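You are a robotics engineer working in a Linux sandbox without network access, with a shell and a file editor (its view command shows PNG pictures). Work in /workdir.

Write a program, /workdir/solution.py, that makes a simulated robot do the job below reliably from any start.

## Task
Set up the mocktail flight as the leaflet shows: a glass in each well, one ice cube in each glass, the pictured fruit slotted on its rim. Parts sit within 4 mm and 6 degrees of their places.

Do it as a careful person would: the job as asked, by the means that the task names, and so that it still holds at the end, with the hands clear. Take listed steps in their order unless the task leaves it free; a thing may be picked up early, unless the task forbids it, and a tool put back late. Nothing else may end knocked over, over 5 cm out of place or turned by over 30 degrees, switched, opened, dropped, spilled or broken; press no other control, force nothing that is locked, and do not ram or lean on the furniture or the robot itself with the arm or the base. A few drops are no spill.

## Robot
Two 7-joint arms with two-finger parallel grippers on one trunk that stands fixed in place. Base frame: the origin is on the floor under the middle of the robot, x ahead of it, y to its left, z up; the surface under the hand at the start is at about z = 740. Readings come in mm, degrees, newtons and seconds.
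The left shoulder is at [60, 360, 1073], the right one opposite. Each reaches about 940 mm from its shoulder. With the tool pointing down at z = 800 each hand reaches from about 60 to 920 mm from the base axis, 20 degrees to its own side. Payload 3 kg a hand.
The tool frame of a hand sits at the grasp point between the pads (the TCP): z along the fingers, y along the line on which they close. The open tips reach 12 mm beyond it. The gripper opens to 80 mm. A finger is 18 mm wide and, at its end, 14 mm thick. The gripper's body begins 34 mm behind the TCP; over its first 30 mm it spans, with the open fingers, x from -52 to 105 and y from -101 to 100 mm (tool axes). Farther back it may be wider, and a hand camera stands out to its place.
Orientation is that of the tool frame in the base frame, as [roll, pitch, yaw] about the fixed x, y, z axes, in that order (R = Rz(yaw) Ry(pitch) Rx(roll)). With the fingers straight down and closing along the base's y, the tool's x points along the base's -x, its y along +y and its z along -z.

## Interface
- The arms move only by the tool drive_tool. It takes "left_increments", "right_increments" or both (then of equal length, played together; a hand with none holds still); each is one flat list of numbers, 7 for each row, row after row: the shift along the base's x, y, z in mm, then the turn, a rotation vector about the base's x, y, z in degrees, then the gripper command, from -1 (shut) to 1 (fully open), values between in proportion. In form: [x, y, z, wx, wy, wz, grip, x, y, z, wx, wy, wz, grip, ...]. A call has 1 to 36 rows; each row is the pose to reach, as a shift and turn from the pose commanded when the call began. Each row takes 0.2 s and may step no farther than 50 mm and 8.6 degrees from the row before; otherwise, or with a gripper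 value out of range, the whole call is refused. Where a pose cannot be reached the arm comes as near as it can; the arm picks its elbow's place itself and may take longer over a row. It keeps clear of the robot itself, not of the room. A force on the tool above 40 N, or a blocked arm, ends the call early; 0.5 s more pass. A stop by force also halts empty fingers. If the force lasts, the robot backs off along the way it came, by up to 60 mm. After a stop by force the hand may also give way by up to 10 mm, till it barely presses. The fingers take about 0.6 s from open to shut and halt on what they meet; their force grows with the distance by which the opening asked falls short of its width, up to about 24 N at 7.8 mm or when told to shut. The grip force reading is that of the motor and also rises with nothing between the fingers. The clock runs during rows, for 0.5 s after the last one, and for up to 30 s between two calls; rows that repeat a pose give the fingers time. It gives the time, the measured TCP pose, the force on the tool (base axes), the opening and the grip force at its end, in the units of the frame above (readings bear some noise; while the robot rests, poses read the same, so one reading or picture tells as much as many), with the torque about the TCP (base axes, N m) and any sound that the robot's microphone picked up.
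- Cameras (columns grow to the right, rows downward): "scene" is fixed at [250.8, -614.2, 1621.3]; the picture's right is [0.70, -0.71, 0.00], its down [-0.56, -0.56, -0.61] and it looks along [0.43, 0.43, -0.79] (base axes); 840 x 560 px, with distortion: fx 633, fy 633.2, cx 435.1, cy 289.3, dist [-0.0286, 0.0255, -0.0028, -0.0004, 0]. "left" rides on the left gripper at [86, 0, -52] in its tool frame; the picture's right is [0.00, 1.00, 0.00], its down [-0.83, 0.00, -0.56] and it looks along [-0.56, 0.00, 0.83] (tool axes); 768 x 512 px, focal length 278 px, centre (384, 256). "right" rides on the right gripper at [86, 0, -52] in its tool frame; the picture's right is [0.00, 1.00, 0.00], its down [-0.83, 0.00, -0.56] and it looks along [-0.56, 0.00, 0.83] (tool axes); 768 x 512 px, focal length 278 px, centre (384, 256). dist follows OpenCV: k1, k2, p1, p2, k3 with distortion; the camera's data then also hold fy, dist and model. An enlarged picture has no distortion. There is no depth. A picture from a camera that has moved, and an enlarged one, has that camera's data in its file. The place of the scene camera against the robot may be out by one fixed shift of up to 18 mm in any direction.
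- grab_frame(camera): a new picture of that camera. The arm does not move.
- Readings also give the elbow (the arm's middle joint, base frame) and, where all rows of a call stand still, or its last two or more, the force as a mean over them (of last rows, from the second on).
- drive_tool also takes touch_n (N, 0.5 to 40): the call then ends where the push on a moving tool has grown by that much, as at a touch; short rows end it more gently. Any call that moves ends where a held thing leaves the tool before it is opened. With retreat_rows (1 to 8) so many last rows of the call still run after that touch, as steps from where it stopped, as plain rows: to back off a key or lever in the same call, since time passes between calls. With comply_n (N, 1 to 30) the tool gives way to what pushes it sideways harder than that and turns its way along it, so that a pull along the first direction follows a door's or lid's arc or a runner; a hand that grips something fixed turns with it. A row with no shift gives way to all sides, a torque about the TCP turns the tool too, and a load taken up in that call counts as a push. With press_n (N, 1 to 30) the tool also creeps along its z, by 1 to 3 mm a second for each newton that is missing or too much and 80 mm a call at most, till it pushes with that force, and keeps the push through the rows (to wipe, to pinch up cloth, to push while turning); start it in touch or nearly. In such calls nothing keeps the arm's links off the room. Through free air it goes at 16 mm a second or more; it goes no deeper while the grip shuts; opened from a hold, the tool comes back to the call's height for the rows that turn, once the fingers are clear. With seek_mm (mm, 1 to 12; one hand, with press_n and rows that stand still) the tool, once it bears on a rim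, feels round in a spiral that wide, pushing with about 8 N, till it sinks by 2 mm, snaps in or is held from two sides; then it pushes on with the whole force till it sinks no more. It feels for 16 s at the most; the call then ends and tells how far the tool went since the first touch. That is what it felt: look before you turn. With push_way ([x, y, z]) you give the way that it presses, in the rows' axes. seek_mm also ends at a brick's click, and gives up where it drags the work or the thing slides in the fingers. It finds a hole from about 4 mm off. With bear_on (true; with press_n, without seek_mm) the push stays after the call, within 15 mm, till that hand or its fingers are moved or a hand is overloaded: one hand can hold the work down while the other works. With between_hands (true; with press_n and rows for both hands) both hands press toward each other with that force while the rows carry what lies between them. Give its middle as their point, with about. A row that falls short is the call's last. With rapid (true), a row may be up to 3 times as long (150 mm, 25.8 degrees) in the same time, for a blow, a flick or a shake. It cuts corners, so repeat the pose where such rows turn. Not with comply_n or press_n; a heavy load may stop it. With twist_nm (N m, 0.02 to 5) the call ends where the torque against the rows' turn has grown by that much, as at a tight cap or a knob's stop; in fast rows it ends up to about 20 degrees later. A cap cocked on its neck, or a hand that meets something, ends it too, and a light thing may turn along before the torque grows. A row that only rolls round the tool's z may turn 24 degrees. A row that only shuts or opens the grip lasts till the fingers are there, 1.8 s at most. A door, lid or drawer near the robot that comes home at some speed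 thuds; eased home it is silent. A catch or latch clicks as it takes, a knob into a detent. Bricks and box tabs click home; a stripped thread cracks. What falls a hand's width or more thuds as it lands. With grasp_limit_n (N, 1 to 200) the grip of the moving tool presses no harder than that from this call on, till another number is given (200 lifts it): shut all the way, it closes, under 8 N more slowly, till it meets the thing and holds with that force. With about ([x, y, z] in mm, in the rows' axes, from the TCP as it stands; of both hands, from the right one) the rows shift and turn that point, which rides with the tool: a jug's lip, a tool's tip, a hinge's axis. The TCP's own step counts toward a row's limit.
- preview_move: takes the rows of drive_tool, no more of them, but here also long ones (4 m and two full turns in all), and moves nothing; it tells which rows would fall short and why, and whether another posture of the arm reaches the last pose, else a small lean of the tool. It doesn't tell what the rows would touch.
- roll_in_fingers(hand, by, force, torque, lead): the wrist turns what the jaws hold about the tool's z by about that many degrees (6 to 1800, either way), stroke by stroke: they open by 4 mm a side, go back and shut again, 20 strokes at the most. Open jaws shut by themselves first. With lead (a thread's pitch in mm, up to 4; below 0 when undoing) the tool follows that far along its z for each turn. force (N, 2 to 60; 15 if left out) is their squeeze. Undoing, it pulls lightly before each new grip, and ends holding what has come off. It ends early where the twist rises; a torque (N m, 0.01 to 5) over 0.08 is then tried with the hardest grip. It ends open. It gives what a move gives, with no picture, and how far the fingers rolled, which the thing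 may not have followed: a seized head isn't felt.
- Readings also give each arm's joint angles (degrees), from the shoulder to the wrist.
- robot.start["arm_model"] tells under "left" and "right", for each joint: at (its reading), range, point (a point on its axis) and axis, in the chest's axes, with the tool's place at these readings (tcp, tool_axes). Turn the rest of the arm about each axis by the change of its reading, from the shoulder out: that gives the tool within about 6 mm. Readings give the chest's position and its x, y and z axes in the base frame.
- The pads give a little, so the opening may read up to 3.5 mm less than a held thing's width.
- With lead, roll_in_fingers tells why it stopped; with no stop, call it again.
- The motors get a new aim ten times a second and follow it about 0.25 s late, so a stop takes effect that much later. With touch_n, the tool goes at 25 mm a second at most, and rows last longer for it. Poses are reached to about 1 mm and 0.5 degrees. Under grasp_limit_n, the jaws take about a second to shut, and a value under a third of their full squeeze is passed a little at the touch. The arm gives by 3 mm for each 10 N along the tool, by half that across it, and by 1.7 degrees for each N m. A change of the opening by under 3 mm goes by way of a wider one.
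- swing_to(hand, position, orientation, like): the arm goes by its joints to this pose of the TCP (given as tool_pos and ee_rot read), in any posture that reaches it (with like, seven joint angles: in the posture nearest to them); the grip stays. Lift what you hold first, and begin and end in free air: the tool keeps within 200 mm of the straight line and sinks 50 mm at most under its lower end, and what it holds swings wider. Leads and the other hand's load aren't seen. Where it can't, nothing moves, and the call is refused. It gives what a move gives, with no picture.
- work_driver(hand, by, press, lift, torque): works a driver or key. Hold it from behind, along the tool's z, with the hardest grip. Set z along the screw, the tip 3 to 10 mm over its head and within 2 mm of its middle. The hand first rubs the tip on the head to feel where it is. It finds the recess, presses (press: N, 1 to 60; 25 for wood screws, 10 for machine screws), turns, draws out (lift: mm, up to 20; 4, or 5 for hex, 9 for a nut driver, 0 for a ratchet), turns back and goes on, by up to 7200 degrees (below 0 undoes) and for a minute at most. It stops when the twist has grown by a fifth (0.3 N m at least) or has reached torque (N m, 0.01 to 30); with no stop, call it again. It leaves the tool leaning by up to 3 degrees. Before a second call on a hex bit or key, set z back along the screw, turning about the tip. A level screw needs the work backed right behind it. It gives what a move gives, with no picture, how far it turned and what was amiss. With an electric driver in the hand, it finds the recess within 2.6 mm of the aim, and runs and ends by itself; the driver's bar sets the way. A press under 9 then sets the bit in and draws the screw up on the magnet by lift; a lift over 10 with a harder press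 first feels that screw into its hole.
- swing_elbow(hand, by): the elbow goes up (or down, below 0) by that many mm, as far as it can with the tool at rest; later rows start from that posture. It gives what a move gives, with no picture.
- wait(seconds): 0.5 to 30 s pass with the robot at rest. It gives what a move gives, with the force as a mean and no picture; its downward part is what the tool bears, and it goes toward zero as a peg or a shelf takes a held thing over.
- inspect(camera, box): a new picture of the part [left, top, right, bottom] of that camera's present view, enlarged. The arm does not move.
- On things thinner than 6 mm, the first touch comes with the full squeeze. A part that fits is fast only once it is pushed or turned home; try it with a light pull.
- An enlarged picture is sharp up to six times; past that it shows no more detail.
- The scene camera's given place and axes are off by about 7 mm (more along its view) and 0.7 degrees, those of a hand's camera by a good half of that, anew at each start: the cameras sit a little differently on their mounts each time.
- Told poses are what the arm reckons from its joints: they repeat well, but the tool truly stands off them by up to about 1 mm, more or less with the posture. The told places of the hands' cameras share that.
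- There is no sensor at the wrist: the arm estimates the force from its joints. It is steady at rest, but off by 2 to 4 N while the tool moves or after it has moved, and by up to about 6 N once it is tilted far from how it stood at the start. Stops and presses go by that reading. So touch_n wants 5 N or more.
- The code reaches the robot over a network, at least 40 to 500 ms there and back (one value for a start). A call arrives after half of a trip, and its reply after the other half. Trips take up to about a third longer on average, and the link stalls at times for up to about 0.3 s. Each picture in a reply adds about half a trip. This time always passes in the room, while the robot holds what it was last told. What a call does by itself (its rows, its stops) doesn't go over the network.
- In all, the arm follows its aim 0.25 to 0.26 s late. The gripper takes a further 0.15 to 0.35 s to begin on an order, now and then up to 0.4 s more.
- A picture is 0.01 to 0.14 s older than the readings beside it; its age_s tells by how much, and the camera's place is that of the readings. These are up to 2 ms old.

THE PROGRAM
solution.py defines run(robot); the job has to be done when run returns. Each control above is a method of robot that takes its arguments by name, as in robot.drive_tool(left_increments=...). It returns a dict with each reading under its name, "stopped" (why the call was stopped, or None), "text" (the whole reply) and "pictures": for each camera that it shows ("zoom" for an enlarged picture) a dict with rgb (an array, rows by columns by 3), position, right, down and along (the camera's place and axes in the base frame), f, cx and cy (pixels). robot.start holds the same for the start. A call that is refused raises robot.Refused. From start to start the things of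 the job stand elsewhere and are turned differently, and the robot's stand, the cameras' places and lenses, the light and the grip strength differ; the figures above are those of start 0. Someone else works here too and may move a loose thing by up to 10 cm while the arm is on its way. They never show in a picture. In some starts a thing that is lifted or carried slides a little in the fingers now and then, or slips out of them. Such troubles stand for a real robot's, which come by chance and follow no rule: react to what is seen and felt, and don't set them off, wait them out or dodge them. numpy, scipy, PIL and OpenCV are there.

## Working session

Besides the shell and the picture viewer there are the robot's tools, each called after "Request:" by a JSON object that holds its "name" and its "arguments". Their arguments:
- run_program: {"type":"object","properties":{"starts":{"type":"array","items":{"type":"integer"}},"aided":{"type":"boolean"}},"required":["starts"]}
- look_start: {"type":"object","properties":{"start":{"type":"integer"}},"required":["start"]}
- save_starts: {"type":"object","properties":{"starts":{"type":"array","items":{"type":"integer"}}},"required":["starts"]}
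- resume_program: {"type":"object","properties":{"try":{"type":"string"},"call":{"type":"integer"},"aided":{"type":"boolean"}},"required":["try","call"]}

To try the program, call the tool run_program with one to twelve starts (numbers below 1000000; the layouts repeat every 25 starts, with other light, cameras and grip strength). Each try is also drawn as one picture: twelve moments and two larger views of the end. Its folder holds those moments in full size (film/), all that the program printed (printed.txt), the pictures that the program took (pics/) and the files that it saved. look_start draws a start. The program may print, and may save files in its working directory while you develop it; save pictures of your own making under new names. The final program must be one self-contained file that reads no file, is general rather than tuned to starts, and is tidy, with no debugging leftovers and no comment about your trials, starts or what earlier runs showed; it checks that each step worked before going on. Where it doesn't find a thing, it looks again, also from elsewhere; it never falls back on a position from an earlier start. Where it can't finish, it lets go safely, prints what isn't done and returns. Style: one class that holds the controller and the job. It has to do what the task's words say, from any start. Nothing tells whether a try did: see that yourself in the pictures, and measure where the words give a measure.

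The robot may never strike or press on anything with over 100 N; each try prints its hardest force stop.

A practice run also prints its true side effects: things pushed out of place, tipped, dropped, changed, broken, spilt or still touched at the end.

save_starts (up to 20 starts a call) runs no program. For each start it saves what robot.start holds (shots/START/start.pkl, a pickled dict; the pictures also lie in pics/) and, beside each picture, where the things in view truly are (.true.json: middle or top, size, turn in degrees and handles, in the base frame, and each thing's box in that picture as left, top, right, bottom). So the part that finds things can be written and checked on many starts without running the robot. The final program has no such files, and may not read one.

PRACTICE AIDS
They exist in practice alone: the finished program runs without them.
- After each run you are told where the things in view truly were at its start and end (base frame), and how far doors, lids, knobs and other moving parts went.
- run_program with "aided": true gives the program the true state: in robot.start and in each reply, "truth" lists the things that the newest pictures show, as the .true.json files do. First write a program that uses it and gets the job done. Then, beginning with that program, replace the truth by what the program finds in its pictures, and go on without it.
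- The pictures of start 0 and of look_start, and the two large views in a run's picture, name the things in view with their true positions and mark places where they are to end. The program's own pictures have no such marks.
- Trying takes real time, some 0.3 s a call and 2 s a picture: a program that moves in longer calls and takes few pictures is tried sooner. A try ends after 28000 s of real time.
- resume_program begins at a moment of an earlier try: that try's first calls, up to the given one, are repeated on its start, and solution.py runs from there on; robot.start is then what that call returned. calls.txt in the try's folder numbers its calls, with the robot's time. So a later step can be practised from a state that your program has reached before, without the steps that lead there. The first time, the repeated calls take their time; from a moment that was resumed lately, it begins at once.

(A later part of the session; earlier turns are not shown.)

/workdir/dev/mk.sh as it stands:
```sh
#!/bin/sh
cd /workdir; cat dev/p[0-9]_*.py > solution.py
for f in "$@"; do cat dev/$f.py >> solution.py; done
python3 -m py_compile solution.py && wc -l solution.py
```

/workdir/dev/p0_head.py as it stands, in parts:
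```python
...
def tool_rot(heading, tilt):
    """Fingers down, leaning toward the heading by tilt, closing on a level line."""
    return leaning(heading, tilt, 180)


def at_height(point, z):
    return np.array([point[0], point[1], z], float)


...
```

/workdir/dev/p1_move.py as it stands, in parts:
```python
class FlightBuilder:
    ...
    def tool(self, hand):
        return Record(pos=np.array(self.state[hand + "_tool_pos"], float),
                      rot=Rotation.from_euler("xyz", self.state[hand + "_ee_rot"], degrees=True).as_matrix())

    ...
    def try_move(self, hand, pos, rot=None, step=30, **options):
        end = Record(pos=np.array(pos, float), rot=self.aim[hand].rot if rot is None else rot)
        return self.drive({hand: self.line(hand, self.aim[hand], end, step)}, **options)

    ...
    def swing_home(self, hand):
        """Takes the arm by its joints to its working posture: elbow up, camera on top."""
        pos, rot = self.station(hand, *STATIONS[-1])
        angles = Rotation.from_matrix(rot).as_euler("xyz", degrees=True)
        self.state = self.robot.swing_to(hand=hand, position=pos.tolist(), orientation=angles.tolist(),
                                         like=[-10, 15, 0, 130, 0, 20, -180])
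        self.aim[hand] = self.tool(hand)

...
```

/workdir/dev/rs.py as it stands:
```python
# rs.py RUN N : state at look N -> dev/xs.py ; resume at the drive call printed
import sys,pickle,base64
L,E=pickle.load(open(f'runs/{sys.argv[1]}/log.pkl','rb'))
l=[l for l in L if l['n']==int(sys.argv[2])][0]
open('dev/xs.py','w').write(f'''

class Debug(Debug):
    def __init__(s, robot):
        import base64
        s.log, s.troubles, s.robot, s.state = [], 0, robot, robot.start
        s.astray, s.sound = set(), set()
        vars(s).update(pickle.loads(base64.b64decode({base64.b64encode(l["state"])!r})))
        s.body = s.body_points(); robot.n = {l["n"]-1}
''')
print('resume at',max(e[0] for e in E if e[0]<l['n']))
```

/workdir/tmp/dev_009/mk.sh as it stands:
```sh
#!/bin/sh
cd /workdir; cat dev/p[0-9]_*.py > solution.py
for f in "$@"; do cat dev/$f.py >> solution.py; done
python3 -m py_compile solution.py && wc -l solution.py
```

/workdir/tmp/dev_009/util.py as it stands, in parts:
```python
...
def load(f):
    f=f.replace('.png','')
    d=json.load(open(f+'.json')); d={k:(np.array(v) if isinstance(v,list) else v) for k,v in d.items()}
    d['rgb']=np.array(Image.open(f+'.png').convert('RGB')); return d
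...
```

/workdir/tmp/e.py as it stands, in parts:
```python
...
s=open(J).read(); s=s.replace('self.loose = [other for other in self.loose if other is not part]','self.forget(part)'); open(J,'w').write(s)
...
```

Request:
{"name": "run_program", "arguments": {"starts": [162,163,164,165,166,167,168,169,170,171,172,173]}}

```text
start 162: the program ran to its end; ended at 1173 s after 566 calls; force stops 0; side effects: none; picture: runs/036_start162/film.png
truly, at the start (base frame, mm): flight board middle [846.0, 17.0, 750.0], turned -86.0 degrees; tasting glass middle [689.0, 202.0, 777.0], turned -121.0 degrees; small ice cube middle [546.0, -254.0, 750.0], turned 178.0 degrees; lime wheel middle [684.0, -189.0, 785.0], turned -87.0 degrees; tasting glass middle [561.0, 293.0, 777.0], turned -179.0 degrees; small ice cube middle [895.0, -421.0, 750.0], turned -20.0 degrees; watermelon wedge middle [612.0, -192.0, 782.0], turned -87.0 degrees; tasting glass middle [669.0, 37.0, 777.0], turned -4.0 degrees; small ice cube middle [841.0, -464.0, 750.0], turned 177.0 degrees; lemon wheel middle [692.0, -359.0, 785.0], turned -87.0 degrees; tasting glass middle [643.0, -84.0, 777.0], turned 49.0 degrees; small ice cube middle [635.0, -675.0, 750.0], turned -156.0 degrees; kiwi slice middle [616.0, -277.0, 785.0], turned -87.0 degrees; tasting glass middle [616.0, 114.0, 777.0], turned -92.0 degrees; small ice cube middle [786.0, -590.0, 750.0], turned 119.0 degrees; orange wheel middle [620.0, -362.0, 785.0], turned -87.0 degrees
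truly, at the end (base frame, mm): flight board middle [846.0, 17.0, 750.0], turned -86.0 degrees; tasting glass middle [858.0, 114.0, 789.0], turned -121.0 degrees; lime wheel middle [855.0, 177.0, 824.0], turned -86.0 degrees; tasting glass middle [853.0, 201.0, 789.0], turned 145.0 degrees; small ice cube middle [877.0, -150.0, 773.0], turned 4.0 degrees; watermelon wedge middle [860.0, 90.0, 821.0], turned -86.0 degrees; tasting glass middle [877.0, -151.0, 789.0], turned -11.0 degrees; lemon wheel middle [867.0, 1.0, 824.0], turned -86.0 degrees; tasting glass middle [871.0, -61.0, 789.0], turned 32.0 degrees; kiwi slice middle [873.0, -85.0, 824.0], turned -86.0 degrees; tasting glass middle [882.0, -238.0, 789.0], turned -122.0 degrees; small ice cube middle [882.0, -238.0, 773.0], turned -176.0 degrees; orange wheel middle [880.0, -174.0, 824.0], turned -86.0 degrees; tasting glass middle [865.0, 26.0, 789.0], turned 37.0 degrees; pineapple wedge middle [883.0, -262.0, 821.0], turned -86.0 degrees; ice plate middle [650.0, -505.0, 746.0], turned 0.0 degrees
glass for well 5: the glass is not where it was
kiwi for well 4: the kiwi slipped out of the fingers
The flight is set up.

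start 163: the program ran to its end; ended at 908 s after 499 calls; force stops 0; side effects: none; picture: runs/036_start163/film.png
truly, at the start (base frame, mm): flight board middle [869.0, -9.0, 750.0], turned -89.0 degrees; tasting glass middle [742.0, 25.0, 777.0], turned 30.0 degrees; small ice cube middle [563.0, -2.0, 750.0], turned 172.0 degrees; lime wheel middle [690.0, -96.0, 785.0], turned -84.0 degrees; tasting glass middle [590.0, 156.0, 777.0], turned 50.0 degrees; small ice cube middle [883.0, -380.0, 750.0], turned 10.0 degrees; watermelon wedge middle [619.0, -104.0, 782.0], turned -84.0 degrees; tasting glass middle [735.0, 242.0, 777.0], turned -94.0 degrees; small ice cube middle [824.0, -382.0, 750.0], turned -122.0 degrees; lemon wheel middle [708.0, -265.0, 785.0], turned -84.0 degrees; tasting glass middle [613.0, 341.0, 777.0], turned 66.0 degrees; small ice cube middle [556.0, -201.0, 750.0], turned 87.0 degrees; kiwi slice middle [627.0, -188.0, 785.0], turned -84.0 degrees; tasting glass middle [854.0, 364.0, 777.0], turned 112.0 degrees; small ice cube middle [712.0, -364.0, 754.0], turned -110.0 degrees; orange wheel middle [636.0, -273.0, 785.0], turned -84.0 degrees
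truly, at the end (base frame, mm): flight board middle [851.0, -10.0, 750.0], turned -91.0 degrees; tasting glass middle [865.0, -179.0, 789.0], turned 18.0 degrees; lime wheel middle [875.0, 149.0, 824.0], turned -91.0 degrees; tasting glass middle [864.0, -267.0, 789.0], turned 14.0 degrees; small ice cube middle [866.0, -180.0, 773.0], turned -1.0 degrees; watermelon wedge middle [872.0, 61.0, 821.0], turned -91.0 degrees; tasting glass middle [871.0, -3.0, 789.0], turned -125.0 degrees; lemon wheel middle [870.0, -28.0, 824.0], turned -91.0 degrees; tasting glass middle [869.0, -91.0, 789.0], turned 6.0 degrees; kiwi slice middle [868.0, -115.0, 824.0], turned -91.0 degrees; tasting glass middle [874.0, 173.0, 789.0], turned 94.0 degrees; small ice cube middle [865.0, -267.0, 773.0], turned -91.0 degrees; orange wheel middle [866.0, -203.0, 824.0], turned -91.0 degrees; tasting glass middle [872.0, 85.0, 789.0], turned -163.0 degrees; pineapple wedge middle [864.0, -292.0, 821.0], turned -92.0 degrees; ice plate middle [654.0, -396.0, 746.0], turned -2.0 degrees
The flight is set up.

start 164: the program ran to its end; ended at 1312 s after 703 calls; force stops 0; side effects: none; picture: runs/036_start164/film.png
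truly, at the start (base frame, mm): flight board middle [833.0, -67.0, 750.0], turned -90.0 degrees; tasting glass middle [570.0, -27.0, 777.0], turned 110.0 degrees; small ice cube middle [705.0, -515.0, 754.0], turned 60.0 degrees; lime wheel middle [685.0, -177.0, 785.0], turned -92.0 degrees; tasting glass middle [662.0, 201.0, 777.0], turned 104.0 degrees; small ice cube middle [902.0, -493.0, 750.0], turned -134.0 degrees; watermelon wedge middle [613.0, -175.0, 782.0], turned -92.0 degrees; tasting glass middle [683.0, 79.0, 777.0], turned -179.0 degrees; small ice cube middle [529.0, -324.0, 750.0], turned -144.0 degrees; lemon wheel middle [679.0, -347.0, 785.0], turned -92.0 degrees; tasting glass middle [693.0, -55.0, 777.0], turned 57.0 degrees; small ice cube middle [526.0, -540.0, 750.0], turned -172.0 degrees; kiwi slice middle [610.0, -260.0, 785.0], turned -92.0 degrees; tasting glass middle [782.0, 294.0, 777.0], turned 129.0 degrees; small ice cube middle [844.0, -462.0, 750.0], turned -3.0 degrees; orange wheel middle [607.0, -345.0, 785.0], turned -92.0 degrees
truly, at the end (base frame, mm): flight board middle [833.0, -67.0, 750.0], turned -90.0 degrees; tasting glass middle [852.0, -236.0, 789.0], turned 66.0 degrees; lime wheel middle [852.0, 91.0, 824.0], turned -89.0 degrees; tasting glass middle [852.0, -62.0, 789.0], turned 61.0 degrees; watermelon wedge middle [850.0, 4.0, 821.0], turned -91.0 degrees; tasting glass middle [852.0, -149.0, 789.0], turned 164.0 degrees; small ice cube middle [851.0, -235.0, 773.0], turned 0.0 degrees; lemon wheel middle [853.0, -85.0, 824.0], turned -90.0 degrees; tasting glass middle [851.0, -325.0, 789.0], turned 33.0 degrees; kiwi slice middle [852.0, -174.0, 824.0], turned -89.0 degrees; tasting glass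 middle [851.0, 116.0, 789.0], turned 117.0 degrees; orange wheel middle [853.0, -260.0, 824.0], turned -89.0 degrees; tasting glass middle [850.0, 28.0, 789.0], turned -30.0 degrees; small ice cube middle [852.0, -325.0, 773.0], turned 91.0 degrees; pineapple wedge middle [852.0, -349.0, 821.0], turned -90.0 degrees; ice plate middle [650.0, -502.0, 746.0], turned 6.0 degrees
glass for well 6: the glass is not where it was
glass for well 4: it does not go down into its place
glass for well 4: it does not go down into its place
The flight is set up.

start 165: the program ran to its end; ended at 1133 s after 555 calls; force stops 0; side effects: none; picture: runs/036_start165/film.png
truly, at the start (base frame, mm): flight board middle [863.0, 29.0, 750.0], turned -88.0 degrees; tasting glass middle [634.0, 261.0, 777.0], turned 133.0 degrees; small ice cube middle [839.0, -393.0, 750.0], turned 163.0 degrees; lime wheel middle [702.0, -123.0, 785.0], turned -98.0 degrees; tasting glass middle [715.0, 106.0, 777.0], turned -21.0 degrees; small ice cube middle [770.0, -612.0, 750.0], turned 45.0 degrees; watermelon wedge middle [631.0, -113.0, 782.0], turned -98.0 degrees; tasting glass middle [738.0, 306.0, 777.0], turned 5.0 degrees; small ice cube middle [934.0, -368.0, 750.0], turned -92.0 degrees; lemon wheel middle [679.0, -291.0, 785.0], turned -98.0 degrees; tasting glass middle [725.0, 227.0, 777.0], turned -139.0 degrees; small ice cube middle [732.0, -477.0, 754.0], turned 143.0 degrees; kiwi slice middle [619.0, -197.0, 785.0], turned -98.0 degrees; tasting glass middle [704.0, 15.0, 777.0], turned 8.0 degrees; small ice cube middle [781.0, -331.0, 750.0], turned 20.0 degrees; orange wheel middle [608.0, -281.0, 785.0], turned -98.0 degrees
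truly, at the end (base frame, mm): flight board middle [850.0, 28.0, 750.0], turned -90.0 degrees; tasting glass middle [870.0, -52.0, 789.0], turned 140.0 degrees; lime wheel middle [870.0, 187.0, 824.0], turned -88.0 degrees; tasting glass middle [869.0, -141.0, 789.0], turned -39.0 degrees; watermelon wedge middle [870.0, 99.0, 821.0], turned -90.0 degrees; tasting glass middle [869.0, 124.0, 789.0], turned -49.0 degrees; small ice cube middle [869.0, -141.0, 773.0], turned -89.0 degrees; lemon wheel middle [870.0, 11.0, 824.0], turned -89.0 degrees; tasting glass middle [868.0, 211.0, 789.0], turned -139.0 degrees; small ice cube middle [870.0, -229.0, 773.0], turned -90.0 degrees; kiwi slice middle [871.0, -76.0, 824.0], turned -89.0 degrees; tasting glass middle [870.0, -229.0, 789.0], turned -16.0 degrees; orange wheel middle [872.0, -165.0, 824.0], turned -89.0 degrees; tasting glass middle [869.0, 35.0, 789.0], turned -177.0 degrees; pineapple wedge middle [871.0, -253.0, 821.0], turned -89.0 degrees; ice plate middle [700.0, -455.0, 746.0], turned 0.0 degrees
The flight is set up.

start 166: the program ran to its end; ended at 520 s after 266 calls; force stops 0; side effects: taster is still touched; picture: runs/036_start166/film.png
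truly, at the start (base frame, mm): flight board middle [842.0, 47.0, 750.0], turned -82.0 degrees; tasting glass middle [571.0, 502.0, 777.0], turned 122.0 degrees; small ice cube middle [542.0, -271.0, 750.0], turned 162.0 degrees; lime wheel middle [671.0, -105.0, 785.0], turned -90.0 degrees; tasting glass middle [677.0, 108.0, 777.0], turned -133.0 degrees; small ice cube middle [781.0, -365.0, 750.0], turned 123.0 degrees; watermelon wedge middle [599.0, -105.0, 782.0], turned -90.0 degrees; tasting glass middle [590.0, 267.0, 777.0], turned -27.0 degrees; small ice cube middle [891.0, -394.0, 750.0], turned 177.0 degrees; lemon wheel middle [671.0, -275.0, 785.0], turned -90.0 degrees; tasting glass middle [577.0, 102.0, 777.0], turned -8.0 degrees; small ice cube middle [683.0, -445.0, 754.0], turned -70.0 degrees; kiwi slice middle [599.0, -190.0, 785.0], turned -90.0 degrees; tasting glass middle [804.0, 458.0, 777.0], turned 125.0 degrees; small ice cube middle [559.0, -539.0, 750.0], turned -105.0 degrees; orange wheel middle [599.0, -275.0, 785.0], turned -90.0 degrees
truly, at the end (base frame, mm): flight board middle [842.0, 47.0, 750.0], turned -82.0 degrees; tasting glass middle [859.0, 56.0, 789.0], turned 73.0 degrees; small ice cube middle [542.0, -271.0, 750.0], turned 162.0 degrees; lime wheel middle [671.0, -105.0, 785.0], turned -90.0 degrees; tasting glass middle [885.0, -118.0, 789.0], turned -133.0 degrees; small ice cube middle [781.0, -365.0, 750.0], turned 123.0 degrees; watermelon wedge middle [599.0, -105.0, 782.0], turned -90.0 degrees; tasting glass middle [694.0, 335.0, 961.0], turned -98.0 degrees; small ice cube middle [891.0, -394.0, 750.0], turned 177.0 degrees; lemon wheel middle [671.0, -275.0, 785.0], turned -90.0 degrees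; tasting glass middle [897.0, -206.0, 789.0], turned -20.0 degrees; small ice cube middle [683.0, -445.0, 754.0], turned -70.0 degrees; kiwi slice middle [599.0, -190.0, 785.0], turned -90.0 degrees; tasting glass middle [846.0, 142.0, 789.0], turned 101.0 degrees; small ice cube middle [559.0, -539.0, 750.0], turned -105.0 degrees; tasting glass middle [873.0, -31.0, 789.0], turned 132.0 degrees
glass for well 4: the glass slipped out of the fingers
glass for well 1: the left hand did not get there (out of reach)
glass for well 1: it found no way there; nothing moved
glass for well 1: it found no way there; nothing moved
glass for well 1: it found no way there; nothing moved
cube for well 2: it found no way there; nothing moved
cube for well 2: it found no way there; nothing moved
cube for well 2: it found no way there; nothing moved
cube for well 3: it found no way there; nothing moved
cube for well 3: it found no way there; nothing moved
^
  File "solution.py", line 2011, in build
    self.serve_all(self.order_of(step))
    ~~~~~~~~~~~~~~^^^^^^^^^^^^^^^^^^^^^
  File "solution.py", line 1999, in serve_all
    self.attempt(f"{kind} for well {index + 1}", self.serve, kind, index)
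    ~~~~~~~~~~~~^^^^^^^^^^^^^^^^^^^^^^^^^^^^^^^^^^^^^^^^^^^^^^^^^^^^^^^^^
  File "solution.py", line 1879, in attempt
    self.recover()
    ~~~~~~~~~~~~^^
  File "solution.py", line 2134, in recover
    if s.troubles > s.CAP: raise KeyError("too many troubles")
                           ^^^^^^^^^^^^^^^^^^^^^^^^^^^^^^^^^^^
KeyError: 'too many troubles'

start 167: the program ran to its end; ended at 970 s after 526 calls; force stops 0; side effects: none; picture: runs/036_start167/film.png
truly, at the start (base frame, mm): flight board middle [860.0, -14.0, 750.0], turned 94.0 degrees; tasting glass middle [622.0, 185.0, 777.0], turned 75.0 degrees; small ice cube middle [814.0, -634.0, 750.0], turned -17.0 degrees; lime wheel middle [703.0, -211.0, 785.0], turned -86.0 degrees; tasting glass middle [605.0, 23.0, 777.0], turned 62.0 degrees; small ice cube middle [831.0, -383.0, 750.0], turned 85.0 degrees; watermelon wedge middle [631.0, -216.0, 782.0], turned -86.0 degrees; tasting glass middle [551.0, 284.0, 777.0], turned 174.0 degrees; small ice cube middle [624.0, -467.0, 754.0], turned 163.0 degrees; lemon wheel middle [716.0, -380.0, 785.0], turned -86.0 degrees; tasting glass middle [726.0, 78.0, 777.0], turned 156.0 degrees; small ice cube middle [874.0, -449.0, 750.0], turned 74.0 degrees; kiwi slice middle [638.0, -301.0, 785.0], turned -86.0 degrees; tasting glass middle [541.0, -211.0, 777.0], turned -10.0 degrees; small ice cube middle [780.0, -546.0, 750.0], turned 170.0 degrees; orange wheel middle [644.0, -386.0, 785.0], turned -86.0 degrees
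truly, at the end (base frame, mm): flight board middle [860.0, -14.0, 750.0], turned 94.0 degrees; tasting glass middle [834.0, 67.0, 789.0], turned 69.0 degrees; lime wheel middle [854.0, -173.0, 824.0], turned -89.0 degrees; tasting glass middle [855.0, -197.0, 789.0], turned 38.0 degrees; watermelon wedge middle [846.0, -87.0, 821.0], turned -86.0 degrees; tasting glass middle [840.0, -22.0, 789.0], turned 156.0 degrees; lemon wheel middle [840.0, 2.0, 824.0], turned -86.0 degrees; tasting glass middle [848.0, -110.0, 789.0], turned 139.0 degrees; kiwi slice middle [832.0, 91.0, 824.0], turned -86.0 degrees; tasting glass middle [828.0, 155.0, 789.0], turned 26.0 degrees; small ice cube middle [829.0, 155.0, 773.0], turned -175.0 degrees; orange wheel middle [828.0, 179.0, 824.0], turned -86.0 degrees; tasting glass middle [820.0, 242.0, 789.0], turned 45.0 degrees; small ice cube middle [821.0, 241.0, 773.0], turned 4.0 degrees; pineapple wedge middle [819.0, 266.0, 821.0], turned -86.0 degrees; ice plate middle [650.0, -505.0, 746.0], turned 0.0 degrees
The flight is set up.

start 168: the program ran to its end; ended at 893 s after 493 calls; force stops 0; side effects: none; picture: runs/036_start168/film.png
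truly, at the start (base frame, mm): flight board middle [838.0, -102.0, 750.0], turned -93.0 degrees; tasting glass middle [584.0, 239.0, 777.0], turned -164.0 degrees; small ice cube middle [811.0, -514.0, 750.0], turned -136.0 degrees; lime wheel middle [671.0, -205.0, 785.0], turned -90.0 degrees; tasting glass middle [707.0, 167.0, 777.0], turned -33.0 degrees; small ice cube middle [551.0, -137.0, 750.0], turned -137.0 degrees; watermelon wedge middle [599.0, -205.0, 782.0], turned -90.0 degrees; tasting glass middle [644.0, 15.0, 777.0], turned -75.0 degrees; small ice cube middle [526.0, -417.0, 750.0], turned 113.0 degrees; lemon wheel middle [671.0, -375.0, 785.0], turned -90.0 degrees; tasting glass middle [660.0, -85.0, 777.0], turned -46.0 degrees; small ice cube middle [728.0, -628.0, 750.0], turned -36.0 degrees; kiwi slice middle [599.0, -290.0, 785.0], turned -90.0 degrees; tasting glass middle [540.0, 34.0, 777.0], turned 110.0 degrees; small ice cube middle [624.0, -548.0, 754.0], turned 132.0 degrees; orange wheel middle [599.0, -375.0, 785.0], turned -90.0 degrees
truly, at the end (base frame, mm): flight board middle [838.0, -102.0, 750.0], turned -93.0 degrees; tasting glass middle [857.0, -97.0, 789.0], turned 166.0 degrees; lime wheel middle [866.0, 56.0, 824.0], turned -93.0 degrees; tasting glass middle [861.0, -9.0, 789.0], turned -26.0 degrees; watermelon wedge middle [860.0, -33.0, 821.0], turned -93.0 degrees; tasting glass middle [845.0, -360.0, 789.0], turned -111.0 degrees; lemon wheel middle [857.0, -121.0, 824.0], turned -91.0 degrees; tasting glass middle [852.0, -185.0, 789.0], turned -54.0 degrees; kiwi slice middle [851.0, -209.0, 824.0], turned -94.0 degrees; tasting glass middle [848.0, -272.0, 789.0], turned 88.0 degrees; small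 ice cube middle [848.0, -272.0, 773.0], turned 177.0 degrees; orange wheel middle [849.0, -296.0, 824.0], turned -93.0 degrees; tasting glass middle [865.0, 81.0, 789.0], turned 173.0 degrees; small ice cube middle [844.0, -357.0, 773.0], turned -3.0 degrees; pineapple wedge middle [844.0, -384.0, 821.0], turned -92.0 degrees; ice plate middle [650.0, -505.0, 746.0], turned 0.0 degrees
glass for well 6: the glass is not where it was
The flight is set up.

start 169: the program ran to its end; ended at 1451 s after 745 calls; force stops 0; side effects: none; picture: runs/036_start169/film.png
truly, at the start (base frame, mm): flight board middle [890.0, 106.0, 750.0], turned -93.0 degrees; tasting glass middle [766.0, 256.0, 777.0], turned 95.0 degrees; small ice cube middle [901.0, -339.0, 750.0], turned 93.0 degrees; lime wheel middle [770.0, -20.0, 785.0], turned -97.0 degrees; tasting glass middle [722.0, 385.0, 777.0], turned -26.0 degrees; small ice cube middle [876.0, -405.0, 750.0], turned -118.0 degrees; watermelon wedge middle [699.0, -11.0, 782.0], turned -97.0 degrees; tasting glass middle [640.0, 471.0, 777.0], turned -175.0 degrees; small ice cube middle [611.0, -170.0, 750.0], turned 165.0 degrees; lemon wheel middle [748.0, -189.0, 785.0], turned -97.0 degrees; tasting glass middle [677.0, 119.0, 777.0], turned -44.0 degrees; small ice cube middle [742.0, -431.0, 750.0], turned -45.0 degrees; kiwi slice middle [687.0, -95.0, 785.0], turned -97.0 degrees; tasting glass middle [675.0, 258.0, 777.0], turned 132.0 degrees; small ice cube middle [591.0, -245.0, 750.0], turned 57.0 degrees; orange wheel middle [676.0, -180.0, 785.0], turned -97.0 degrees
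truly, at the end (base frame, mm): flight board middle [855.0, 107.0, 750.0], turned -91.0 degrees; tasting glass middle [872.0, 26.0, 789.0], turned 80.0 degrees; lime wheel middle [878.0, 266.0, 824.0], turned -91.0 degrees; tasting glass middle [874.0, 113.0, 789.0], turned -44.0 degrees; watermelon wedge middle [875.0, 177.0, 821.0], turned -91.0 degrees; tasting glass middle [876.0, 202.0, 789.0], turned -172.0 degrees; lemon wheel middle [876.0, 89.0, 824.0], turned -91.0 degrees; tasting glass middle [869.0, -152.0, 789.0], turned -63.0 degrees; small ice cube middle [868.0, -152.0, 773.0], turned -1.0 degrees; kiwi slice middle [873.0, 2.0, 824.0], turned -91.0 degrees; tasting glass middle [871.0, -63.0, 789.0], turned 83.0 degrees; orange wheel middle [873.0, -87.0, 824.0], turned -91.0 degrees; tasting glass middle [877.0, 290.0, 789.0], turned -124.0 degrees; small ice cube middle [872.0, -64.0, 773.0], turned -1.0 degrees; pineapple wedge middle [869.0, -176.0, 821.0], turned -91.0 degrees; ice plate middle [694.0, -348.0, 746.0], turned 0.0 degrees
board: the glass is not where it was
glass for well 4: it does not go down into its place
cube for well 5: the cube slipped out of the fingers
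The flight is set up.

start 170: the program ran to its end; ended at 1358 s after 630 calls; force stops 0; side effects: none; picture: runs/036_start170/film.png
truly, at the start (base frame, mm): flight board middle [831.0, 12.0, 750.0], turned -91.0 degrees; tasting glass middle [704.0, 9.0, 777.0], turned -67.0 degrees; small ice cube middle [932.0, -366.0, 750.0], turned -173.0 degrees; lime wheel middle [670.0, -156.0, 785.0], turned -92.0 degrees; tasting glass middle [577.0, 44.0, 777.0], turned -129.0 degrees; small ice cube middle [670.0, -590.0, 750.0], turned 11.0 degrees; watermelon wedge middle [598.0, -153.0, 782.0], turned -92.0 degrees; tasting glass middle [668.0, 169.0, 777.0], turned -134.0 degrees; small ice cube middle [754.0, -345.0, 750.0], turned 44.0 degrees; lemon wheel middle [663.0, -326.0, 785.0], turned -92.0 degrees; tasting glass middle [810.0, 417.0, 777.0], turned -40.0 degrees; small ice cube middle [788.0, -448.0, 750.0], turned 94.0 degrees; kiwi slice middle [595.0, -238.0, 785.0], turned -92.0 degrees; tasting glass middle [623.0, 296.0, 777.0], turned 50.0 degrees; small ice cube middle [625.0, -642.0, 750.0], turned 167.0 degrees; orange wheel middle [592.0, -323.0, 785.0], turned -92.0 degrees
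truly, at the end (base frame, mm): flight board middle [831.0, 12.0, 750.0], turned -91.0 degrees; tasting glass middle [847.0, -69.0, 789.0], turned -69.0 degrees; small ice cube middle [843.0, -244.0, 773.0], turned 179.0 degrees; lime wheel middle [855.0, 171.0, 824.0], turned -91.0 degrees; tasting glass middle [845.0, -159.0, 789.0], turned -153.0 degrees; watermelon wedge middle [852.0, 84.0, 821.0], turned -91.0 degrees; tasting glass middle [843.0, -245.0, 789.0], turned -163.0 degrees; small ice cube middle [845.0, -159.0, 773.0], turned 178.0 degrees; lemon wheel middle [848.0, -4.0, 824.0], turned -92.0 degrees; tasting glass middle [854.0, 195.0, 789.0], turned -28.0 degrees; kiwi slice middle [848.0, -93.0, 824.0], turned -91.0 degrees; tasting glass middle [849.0, 20.0, 789.0], turned 44.0 degrees; orange wheel middle [846.0, -183.0, 824.0], turned -88.0 degrees; tasting glass middle [851.0, 108.0, 789.0], turned -8.0 degrees; pineapple wedge middle [843.0, -269.0, 821.0], turned -91.0 degrees; ice plate middle [650.0, -455.0, 746.0], turned 0.0 degrees
glass for well 5: the glass is not where it was
cube for well 1: the cube is not where it was
The flight is set up.

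start 171: the program ran to its end; ended at 1087 s after 571 calls; force stops 0; side effects: none; picture: runs/036_start171/film.png
truly, at the start (base frame, mm): flight board middle [866.0, 85.0, 750.0], turned 91.0 degrees; tasting glass middle [656.0, 122.0, 777.0], turned 144.0 degrees; small ice cube middle [615.0, -355.0, 754.0], turned -102.0 degrees; lime wheel middle [663.0, -18.0, 785.0], turned -98.0 degrees; tasting glass middle [630.0, 374.0, 777.0], turned -167.0 degrees; small ice cube middle [720.0, -295.0, 754.0], turned 90.0 degrees; watermelon wedge middle [592.0, -8.0, 782.0], turned -98.0 degrees; tasting glass middle [612.0, 232.0, 777.0], turned -106.0 degrees; small ice cube middle [710.0, -527.0, 750.0], turned 19.0 degrees; lemon wheel middle [639.0, -187.0, 785.0], turned -98.0 degrees; tasting glass middle [734.0, 7.0, 777.0], turned 3.0 degrees; small ice cube middle [526.0, -272.0, 750.0], turned 129.0 degrees; kiwi slice middle [580.0, -92.0, 785.0], turned -98.0 degrees; tasting glass middle [734.0, 534.0, 777.0], turned -83.0 degrees; small ice cube middle [793.0, -420.0, 750.0], turned 39.0 degrees; orange wheel middle [568.0, -177.0, 785.0], turned -98.0 degrees
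truly, at the end (base frame, mm): flight board middle [866.0, 85.0, 750.0], turned 91.0 degrees; tasting glass middle [845.0, 79.0, 789.0], turned 169.0 degrees; tasting glass middle [845.0, 167.0, 789.0], turned 15.0 degrees; small ice cube middle [842.0, 342.0, 773.0], turned 91.0 degrees; tasting glass middle [843.0, 254.0, 789.0], turned -89.0 degrees; orange wheel middle [844.0, 278.0, 824.0], turned -89.0 degrees; tasting glass middle [842.0, 343.0, 789.0], turned -160.0 degrees; small ice cube middle [843.0, 254.0, 773.0], turned 91.0 degrees; pineapple wedge middle [842.0, 367.0, 821.0], turned -89.0 degrees; ice plate middle [662.0, -333.0, 746.0], turned 3.0 degrees
kiwi for well 4: the kiwi slipped out of the fingers
The flight is set up.

start 172: the program ran to its end; ended at 984 s after 505 calls; force stops 0; side effects: none; picture: runs/036_start172/film.png
truly, at the start (base frame, mm): flight board middle [862.0, -75.0, 750.0], turned -92.0 degrees; tasting glass middle [622.0, 407.0, 777.0], turned -60.0 degrees; small ice cube middle [733.0, -298.0, 750.0], turned -85.0 degrees; lime wheel middle [671.0, -205.0, 785.0], turned -90.0 degrees; tasting glass middle [743.0, 362.0, 777.0], turned 44.0 degrees; small ice cube middle [739.0, -169.0, 750.0], turned -161.0 degrees; watermelon wedge middle [599.0, -205.0, 782.0], turned -90.0 degrees; tasting glass middle [656.0, -85.0, 777.0], turned 165.0 degrees; small ice cube middle [544.0, -372.0, 750.0], turned -76.0 degrees; lemon wheel middle [671.0, -375.0, 785.0], turned -90.0 degrees; tasting glass middle [531.0, 303.0, 777.0], turned 108.0 degrees; small ice cube middle [762.0, -407.0, 750.0], turned 99.0 degrees; kiwi slice middle [599.0, -290.0, 785.0], turned -90.0 degrees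; tasting glass middle [682.0, 106.0, 777.0], turned -19.0 degrees; small ice cube middle [851.0, -492.0, 750.0], turned 76.0 degrees; orange wheel middle [599.0, -375.0, 785.0], turned -90.0 degrees
truly, at the end (base frame, mm): flight board middle [843.0, -75.0, 750.0], turned -93.0 degrees; tasting glass middle [871.0, 107.0, 789.0], turned -78.0 degrees; lime wheel middle [870.0, 83.0, 824.0], turned -92.0 degrees; tasting glass middle [866.0, 20.0, 789.0], turned 25.0 degrees; watermelon wedge middle [866.0, -4.0, 821.0], turned -93.0 degrees; tasting glass middle [854.0, -245.0, 789.0], turned 147.0 degrees; lemon wheel middle [862.0, -94.0, 824.0], turned -91.0 degrees; tasting glass middle [858.0, -157.0, 789.0], turned 66.0 degrees; small ice cube middle [854.0, -244.0, 773.0], turned 88.0 degrees; kiwi slice middle [857.0, -182.0, 824.0], turned -92.0 degrees; tasting glass middle [850.0, -333.0, 789.0], turned -55.0 degrees; orange wheel middle [854.0, -269.0, 824.0], turned -92.0 degrees; tasting glass middle [862.0, -70.0, 789.0], turned 10.0 degrees; small ice cube middle [850.0, -332.0, 773.0], turned 178.0 degrees; pineapple wedge middle [849.0, -357.0, 821.0], turned -93.0 degrees; ice plate middle [650.0, -505.0, 746.0], turned 0.0 degrees
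The flight is set up.

start 173: the program ran to its end; ended at 1101 s after 525 calls; force stops 0; side effects: none; picture: runs/036_start173/film.png
truly, at the start (base frame, mm): flight board middle [858.0, 149.0, 750.0], turned -91.0 degrees; tasting glass middle [705.0, 481.0, 777.0], turned 49.0 degrees; small ice cube middle [658.0, -461.0, 750.0], turned -22.0 degrees; lime wheel middle [678.0, -7.0, 785.0], turned -85.0 degrees; tasting glass middle [592.0, 156.0, 777.0], turned -37.0 degrees; small ice cube middle [755.0, -294.0, 750.0], turned -69.0 degrees; watermelon wedge middle [606.0, -13.0, 782.0], turned -85.0 degrees; tasting glass middle [705.0, 366.0, 777.0], turned -170.0 degrees; small ice cube middle [534.0, -205.0, 750.0], turned -175.0 degrees; lemon wheel middle [693.0, -176.0, 785.0], turned -85.0 degrees; tasting glass middle [675.0, 126.0, 777.0], turned -171.0 degrees; small ice cube middle [726.0, -421.0, 750.0], turned -59.0 degrees; kiwi slice middle [614.0, -98.0, 785.0], turned -85.0 degrees; tasting glass middle [613.0, 519.0, 777.0], turned -118.0 degrees; small ice cube middle [525.0, -337.0, 750.0], turned -17.0 degrees; orange wheel middle [622.0, -183.0, 785.0], turned -85.0 degrees
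truly, at the end (base frame, mm): flight board middle [858.0, 149.0, 750.0], turned -91.0 degrees; tasting glass middle [879.0, 245.0, 789.0], turned 31.0 degrees; small ice cube middle [877.0, 156.0, 773.0], turned 178.0 degrees; tasting glass middle [870.0, -109.0, 789.0], turned -54.0 degrees; small ice cube middle [872.0, -21.0, 773.0], turned -91.0 degrees; watermelon wedge middle [878.0, 220.0, 821.0], turned -91.0 degrees; tasting glass middle [881.0, 332.0, 789.0], turned -176.0 degrees; tasting glass middle [872.0, -22.0, 789.0], turned -153.0 degrees; kiwi slice middle [875.0, 43.0, 824.0], turned -91.0 degrees; tasting glass middle [875.0, 67.0, 789.0], turned -171.0 degrees; orange wheel middle [873.0, -46.0, 824.0], turned -92.0 degrees; tasting glass middle [876.0, 156.0, 789.0], turned -77.0 degrees; small ice cube middle [869.0, -109.0, 773.0], turned 180.0 degrees; pineapple wedge middle [869.0, -133.0, 821.0], turned -91.0 degrees; ice plate middle [650.0, -305.0, 746.0], turned 0.0 degrees; garnish holder middle [650.0, -95.0, 764.0], turned -85.0 degrees
cube for well 3: the cube slipped out of the fingers
The flight is set up.
```

```bash
cd /workdir && mkdir -p bak4 && cp dev/p*.py bak4/; grep -v "check_board\|load_shown" runs/036_start166/dbg.txt | cut -c1-220 | grep -n "" | sed -n '/slipped/,$p' | head -40; cat > tmp/evs.py <<'EOF'
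import pickle,numpy as np,sys
L,E=pickle.load(open(f'runs/{sys.argv[1]}/log.pkl','rb'))
for n,h,kw,o in E:
    if int(sys.argv[2])<=n<=int(sys.argv[3]): print(n,h[0],*kw.values(),o['time_s'],np.round(o[h+'_tool_pos'],1),np.round(o[h+'_ee_rot']),'F',np.round(o[h+'_contact_force']),o[h+'_grip_width'],o[h+'_grip_force'],np.round(o[h+'_joint angles']) if len(sys.argv)>4 else '',(o['stopped'] or '')[25:70])
EOF
```

```text
16:** glass for well 4: the glass slipped out of the fingers
17:107 SURVEY board[847.  11.] y-82 q0.94 glass3 cube6 fruit6 placed2 rack1 tray1 leaf1
18:107 STRAY note_strays glass 10 q0.55 [559.5 335.1 766.9] lean88 foot114 nz0.99
19:112 t255 PICK_UP glass [667. 299. 815.] right h48 t42 rise-4 c2.4
20:  114 spot glass q0.96 s1.00 [666.9 300.3 815.5] y-0.1 l0.0 moved[-0.4  1.5  0.5]
21:  w51.7 q[  38.   83.   20.   41.  -34.   18. -166.]
22:  127 let go at [872.1 -29.5 823.3] F[-0.9, -0.1, 4.8] stop False w51.7 q[  25.   71.   -6.   56.  -28.   14. -136.]
23:  131 SITS glass 3 d[0.4 0.4 0.4] a0.0 q0.90
24:136 t300 PICK_UP glass [571. 501. 815.] left h30 t29 rise-4 c0.0
25:  138 spot glass q1.00 s1.00 [571.1 503.3 815.8] y-0.4 l0.0 moved[0.5 2.2 0.8]
26:  w51.3 q[  15.   30.  -31.  144.  -15.  -19. -144.]
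27:  151 let go at [859.6  57.5 823.5] F[-1.7, 0.5, 3.1] stop False w51.3 q[  17.   66.    6.   62.  -13.   24. -169.]
28:  155 SITS glass 2 d[-0.6  0.7  0.8] a0.0 q0.96
29:157 t336 PICK_UP glass [804. 460. 815.] left h0 t29 rise-4 c0.0
30:  159 spot glass q0.97 s1.00 [804.9 459.6 816. ] y-0.3 l0.0 moved[1.2 0.1 1. ]
31:  w51.7 q[ -20.   50.   12.   97.  -19.    6. -177.]
32:  171 let go at [848.  143.3 823.7] F[-2.4, 0.2, 2.6] stop False w51.7 q[   1.   59.   18.   77.  -21.   18. -179.]
33:  175 SITS glass 1 d[-0.6 -0.5  0.7] a0.0 q0.99
34:185 STRAY examine glass 4 q0.66 [561.4 334.2 767.1] lean84 foot-68 nz0.98
35:185 STRAY move left h112 t-30 r0 z775 w51 c1.2 -> [654.  60. 817.] h0 t48 lean6 cost1.5
36:187 SWING left [ 680.  460. 1010.] q[-136.  -17.  126.  120.   19.   33. -183.]
37:  202 let go at [647.6  59.8 804.7] F[-2.5, -1.3, 0.1] stop True w51.0 q[ 81.  66. -61. 118. -34. -22. -84.]
38:204 t437 PICK_UP glass [646.  60. 815.] left h-36 t29 rise-4 c0.0
39:  206 spot glass q1.00 s1.00 [653.3  59.1 815.9] y-0.0 l0.0 moved[ 6.9 -0.9  0.9]
40:  w51.7 q[  38.   51.  -27.   87. -116.  -28.  -63.]
41:** glass for well 1: the left hand did not get there (out of reach)
42:219 SWING left [730. 249. 890.] q[  12.   46.   -9.   74. -162.  -33.  -20.]
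43:** glass for well 1: it found no way there; nothing moved
44:225 SWING left [721. 273. 916.] q[  13.   41.  -11.   79. -161.  -32.  -19.]
45:** glass for well 1: it found no way there; nothing moved
46:231 SWING left [714. 290. 937.] q[  14.   38.  -14.   82. -162.  -32.  -17.]
47:** glass for well 1: it found no way there; nothing moved
48:237 SWING left [709. 301. 952.] q[  14.   36.  -15.   84. -161.  -33.  -17.]
49:** cube for well 2: it found no way there; nothing moved
50:243 SWING left [705. 309. 967.] q[  15.   33.  -17.   86. -162.  -33.  -15.]
51:** cube for well 2: it found no way there; nothing moved
52:248 SWING left [701. 318. 980.] q[  15.   31.  -18.   87. -162.  -33.  -15.]
53:** cube for well 2: it found no way there; nothing moved
54:253 SWING left [696. 330. 987.] q[  16.   30.  -19.   88. -162.  -33.  -14.]
55:** cube for well 3: it found no way there; nothing moved
```

```bash
cd /workdir && python3 tmp/evs.py 036_start166 176 226 q
```

```text
176 l 200 372.1 [792.5 225.2 861.6] [180. -34.   8.] F [-1. -1. -0.] 79.9 0.0 [  22.   42.  -15.  102.  -24.    5. -135.] 
178 l 200 375.3 [595.9 335.1 876.2] [180. -12.  -0.] F [-1.  0.  0.] 79.9 0.0 [ -10.   14.   12.  138.  -11.   16. -169.] 
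180 l 200 378.4 [494.  445.2 875.7] [-180.  -18.   -0.] F [-2. -0. -1.] 79.9 0.1 [ -44.    3.   36.  158.   22.    2. -210.] 
182 l 200 383.2 [392.3 336.  875.7] [-180.  -24.    0.] F [-1. -1.  0.] 79.9 0.1 [-136.   12.  122.  164. -115.    4.  -82.] 
184 l 200 386.2 [493.4 225.  876.3] [180. -18.  -0.] F [-1. -0. -1.] 79.9 0.0 [-125.   -5.  140.  156.  -24.    3. -141.] 
186 l 391.4 [ 494.3  225.  1010.2] [180. -18.  -0.] F [-0.  1.  0.] 79.9 0.0 [-124.   22.  141.  152.  -36.   33. -136.] 
187 l 394.1 [ 679.8  459.8 1009.6] [-180.  -18.   18.] F [-1. -0. -1.] 79.9 0.1 [-136.  -17.  126.  120.   19.   33. -183.] 
188 l left [680.0, 460.0, 970.0] [180.0, -18.0, 18.0] [-10, 15, 0, 130, 0, 20, -180] 398.8 [680.2 459.4 969.5] [-180.  -18.   18.] F [ 0. -1.  0.] 79.9 0.0 [  -2.   14.   -7.  122.   -3.   26. -168.] 
189 l 200 405.7 [552.7 356.4 820. ] [180.  30. 112.] F [-2.  1. -0.] 62.9 0.0 [  -5.   19.    2.  137.   66.   30. -131.] 
190 l 406.8 [552.6 356.5 811.4] [-180.   30.  112.] F [-2.  1. -1.] 62.9 0.0 [  -5.   20.    2.  137.   67.   30. -132.] 
191 l 408.0 [552.4 355.4 808.8] [-180.   30.  112.] F [-3.  0.  0.] 62.9 0.1 [  -5.   21.    3.  136.   67.   30. -133.] 
192 l 409.3 [553.  356.1 806.6] [-180.   30.  112.] F [-1.  1. -0.] 62.9 0.0 [  -5.   21.    3.  136.   67.   30. -133.] 
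193 l 7 411.6 [553.4 356.  775.2] [-180.   30.  112.] F [-2.  1.  1.] 62.9 0.1 [  -6.   26.    4.  134.   72.   28. -138.] 
194 l 12 414.7 [553.3 356.  775.1] [-180.   30.  112.] F [-2.  1.  0.] 51.0 10.2 [  -6.   26.    4.  134.   72.   28. -138.] 
195 l 417.4 [552.9 356.1 825.6] [-180.   30.  112.] F [-1.  1. -3.] 51.0 13.3 [  -5.   18.    2.  137.   64.   31. -130.] 
196 l 424.7 [647.3  59.2 826. ] [180. -48.   0.] F [-2. -1. -3.] 51.0 13.4 [ 81.  62. -61. 120. -37. -21. -84.] 
197 l 425.8 [646.6  59.  819.7] [-180.  -48.   -0.] F [-2. -1. -0.] 51.0 13.8 [ 81.  64. -61. 119. -36. -21. -84.] 
198 l 426.9 [647.   59.9 818. ] [-180.  -48.   -0.] F [-2. -0. -1.] 51.0 13.4 [ 81.  64. -61. 119. -36. -21. -84.] 
199 l 428.0 [646.8  59.1 816.5] [-180.  -48.   -0.] F [-2.  0. -1.] 51.0 14.0 [ 81.  64. -61. 119. -36. -21. -84.] 
200 l 429.1 [646.8  59.  815.2] [-180.  -48.   -0.] F [-2. -1. -2.] 51.0 13.5 [ 81.  64. -61. 119. -35. -21. -84.] 
201 l 6 431.1 [647.6  59.8 804.7] [-180.  -48.   -0.] F [-3. -1.  0.] 51.0 13.7 [ 81.  66. -61. 118. -34. -22. -84.] nd): the force on the tool changed by as much
202 l 433.4 [647.6  59.8 804.7] [-180.  -48.   -0.] F [-2. -1.  0.] 51.0 14.1 [ 81.  66. -61. 118. -34. -22. -84.] 
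203 l 435.3 [647.6  59.7 804.8] [-180.  -48.   -0.] F [-2. -1. -1.] 59.8 0.0 [ 81.  66. -61. 118. -34. -22. -84.] 
204 l 437.1 [647.4  59.7 855.8] [-180.  -48.   -0.] F [-2. -0. -0.] 59.8 0.1 [ 82.  57. -62. 121. -40. -19. -86.] 
205 l 200 441.8 [646.2  60.1 855.9] [180. -29. -36.] F [-2. -1. -0.] 76.8 0.0 [  44.   47.  -33.   90. -116.  -33.  -62.] 
207 l 443.6 [646.1  60.1 855.9] [180. -29. -36.] F [-2. -1. -0.] 64.9 0.1 [  44.   47.  -33.   90. -116.  -33.  -62.] 
208 l 444.9 [653.4  58.7 836.5] [180. -29. -36.] F [-1.  0.  0.] 64.9 0.0 [  40.   50.  -29.   87. -118.  -31.  -61.] 
209 l 9 446.6 [653.3  59.  811.1] [180. -29. -36.] F [-2.  1. -0.] 64.9 0.1 [  38.   51.  -27.   87. -116.  -28.  -63.] 
210 l 12 449.7 [653.3  58.8 811.2] [180. -29. -36.] F [-1.  1.  0.] 51.7 10.8 [  38.   51.  -27.   87. -116.  -28.  -63.] 
211 l 451.4 [653.4  59.  848.2] [180. -29. -36.] F [-2.  0. -2.] 51.7 10.4 [  42.   49.  -31.   87. -119.  -32.  -59.] 
212 l 454.4 [748.6 191.5 843.4] [180. -30. -24.] F [-2.  0. -1.] 51.7 9.9 [  12.   56.   -3.   63. -163.  -33.  -25.] 
213 l 456.8 [748.5 191.2 843.4] [180. -30. -24.] F [-2.  1. -1.] 51.7 10.2 [  12.   56.   -3.   63. -163.  -33.  -25.] 
215 r 457.9 [ 679.7 -560.9  969.4] [-180.  -18.  -25.] F [ 0. -1.  0.] 79.9 0.0 [ -22.   17.    4.  117.   -6.   28. -168.] 
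216 l 459.0 [747.2 191.7 859.6] [-180.  -30.  -24.] F [-1. -1. -1.] 51.7 10.5 [  12.   54.   -3.   64. -163.  -33.  -25.] 
217 l 461.3 [747.1 191.7 859.6] [-180.  -30.  -24.] F [-1. -0. -1.] 51.7 10.5 [  12.   54.   -3.   64. -163.  -33.  -25.] 
218 l 462.6 [730.5 249.2 890.4] [-180.  -28.  -15.] F [-1. -1. -2.] 51.7 10.6 [  12.   46.   -9.   74. -162.  -33.  -20.] 
219 l 464.9 [730.7 248.8 890. ] [-180.  -28.  -15.] F [-2. -0. -1.] 51.7 10.2 [  12.   46.   -9.   74. -162.  -33.  -20.] 
221 r 466.3 [ 679.8 -560.8  969.4] [-180.  -18.  -25.] F [ 0. -0.  0.] 79.9 0.0 [ -22.   17.    4.  117.   -6.   28. -168.] 
222 l 467.5 [728.9 248.9 905.9] [-180.  -29.  -15.] F [-1. -1. -1.] 51.7 10.7 [  13.   44.   -9.   75. -162.  -33.  -20.] 
223 l 469.7 [728.9 249.  906. ] [-180.  -29.  -15.] F [-1. -1. -2.] 51.7 10.4 [  13.   44.   -9.   75. -162.  -33.  -20.] 
224 l 470.9 [720.8 272.9 916.3] [-180.  -29.  -12.] F [-2. -0. -2.] 51.7 10.6 [  13.   41.  -11.   79. -161.  -33.  -19.] 
225 l 473.1 [720.9 272.8 916.4] [-180.  -29.  -12.] F [-2. -1. -1.] 51.7 10.8 [  13.   41.  -11.   79. -161.  -32.  -19.] 
```

```bash
cd /workdir && python3 dev/rs.py 036_start166 214; cat > dev/x4.py <<'EOF'


class Debug(Debug):
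    def sw(s, text):
        h = "left"
        try:
            q = np.round(s.state[h + "_joint angles"]); s.swing_home(h); print(text, "ok", q, np.round(s.state[h + "_joint angles"]), s.state[h + "_grip_width"]); return True
        except s.robot.Refused as e:
            print(text, q, s.aim[h].pos.round(), e)

    def build(s):
        h = "left"; s.aim[h] = s.tool(h)
        s.try_move(h, at_height(s.aim[h].pos, 900), tool_rot(-24, 45))
        if s.sw("tilt45"): return
        s.try_move(h, [680, 400, 1010], tool_rot(0, 45))
        if s.sw("high"): return
        s.try_move(h, [680, 400, 1010], tool_rot(0, 60))
        if s.sw("high 60"): return
EOF
sh dev/mk.sh dbg xs x4
```

```text
resume at 213
2174 solution.py
```

Request:
{"name": "resume_program", "arguments": {"try": "036_start166", "call": 213}}

```text
start 166: the program ran to its end; ended at 468 s after 6 calls; force stops 0; side effects: taster is still touched; picture: runs/037_start166/film.png
truly, at the start (base frame, mm): flight board middle [842.0, 47.0, 750.0], turned -82.0 degrees; tasting glass middle [571.0, 502.0, 777.0], turned 122.0 degrees; small ice cube middle [542.0, -271.0, 750.0], turned 162.0 degrees; lime wheel middle [671.0, -105.0, 785.0], turned -90.0 degrees; tasting glass middle [677.0, 108.0, 777.0], turned -133.0 degrees; small ice cube middle [781.0, -365.0, 750.0], turned 123.0 degrees; watermelon wedge middle [599.0, -105.0, 782.0], turned -90.0 degrees; tasting glass middle [590.0, 267.0, 777.0], turned -27.0 degrees; small ice cube middle [891.0, -394.0, 750.0], turned 177.0 degrees; lemon wheel middle [671.0, -275.0, 785.0], turned -90.0 degrees; tasting glass middle [577.0, 102.0, 777.0], turned -8.0 degrees; small ice cube middle [683.0, -445.0,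 754.0], turned -70.0 degrees; kiwi slice middle [599.0, -190.0, 785.0], turned -90.0 degrees; tasting glass middle [804.0, 458.0, 777.0], turned 125.0 degrees; small ice cube middle [559.0, -539.0, 750.0], turned -105.0 degrees; orange wheel middle [599.0, -275.0, 785.0], turned -90.0 degrees
truly, at the end (base frame, mm): flight board middle [842.0, 47.0, 750.0], turned -82.0 degrees; tasting glass middle [859.0, 56.0, 789.0], turned 73.0 degrees; small ice cube middle [542.0, -271.0, 750.0], turned 162.0 degrees; lime wheel middle [671.0, -105.0, 785.0], turned -90.0 degrees; tasting glass middle [885.0, -118.0, 789.0], turned -133.0 degrees; small ice cube middle [781.0, -365.0, 750.0], turned 123.0 degrees; watermelon wedge middle [599.0, -105.0, 782.0], turned -90.0 degrees; tasting glass middle [672.0, 457.0, 936.0], turned -78.0 degrees; small ice cube middle [891.0, -394.0, 750.0], turned 177.0 degrees; lemon wheel middle [671.0, -275.0, 785.0], turned -90.0 degrees; tasting glass middle [897.0, -206.0, 789.0], turned -20.0 degrees; small ice cube middle [683.0, -445.0, 754.0], turned -70.0 degrees; kiwi slice middle [599.0, -190.0, 785.0], turned -90.0 degrees; tasting glass middle [846.0, 142.0, 789.0], turned 101.0 degrees; small ice cube middle [559.0, -539.0, 750.0], turned -105.0 degrees; orange wheel middle [599.0, -275.0, 785.0], turned -90.0 degrees
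tilt45 [  -5.   42.   14.   88. -145.  -11.  -54.] [748. 191. 900.] it found no way there; nothing moved
high [ -12.   16.    0.  110. -139.  -13.  -48.] [ 680.  400. 1010.] it found no way there; nothing moved
high 60 ok [ -67.   21.   61.  120. -161.   10.  -38.] [  -3.   14.   -6.  122.   -3.   26. -168.] 51.7
```

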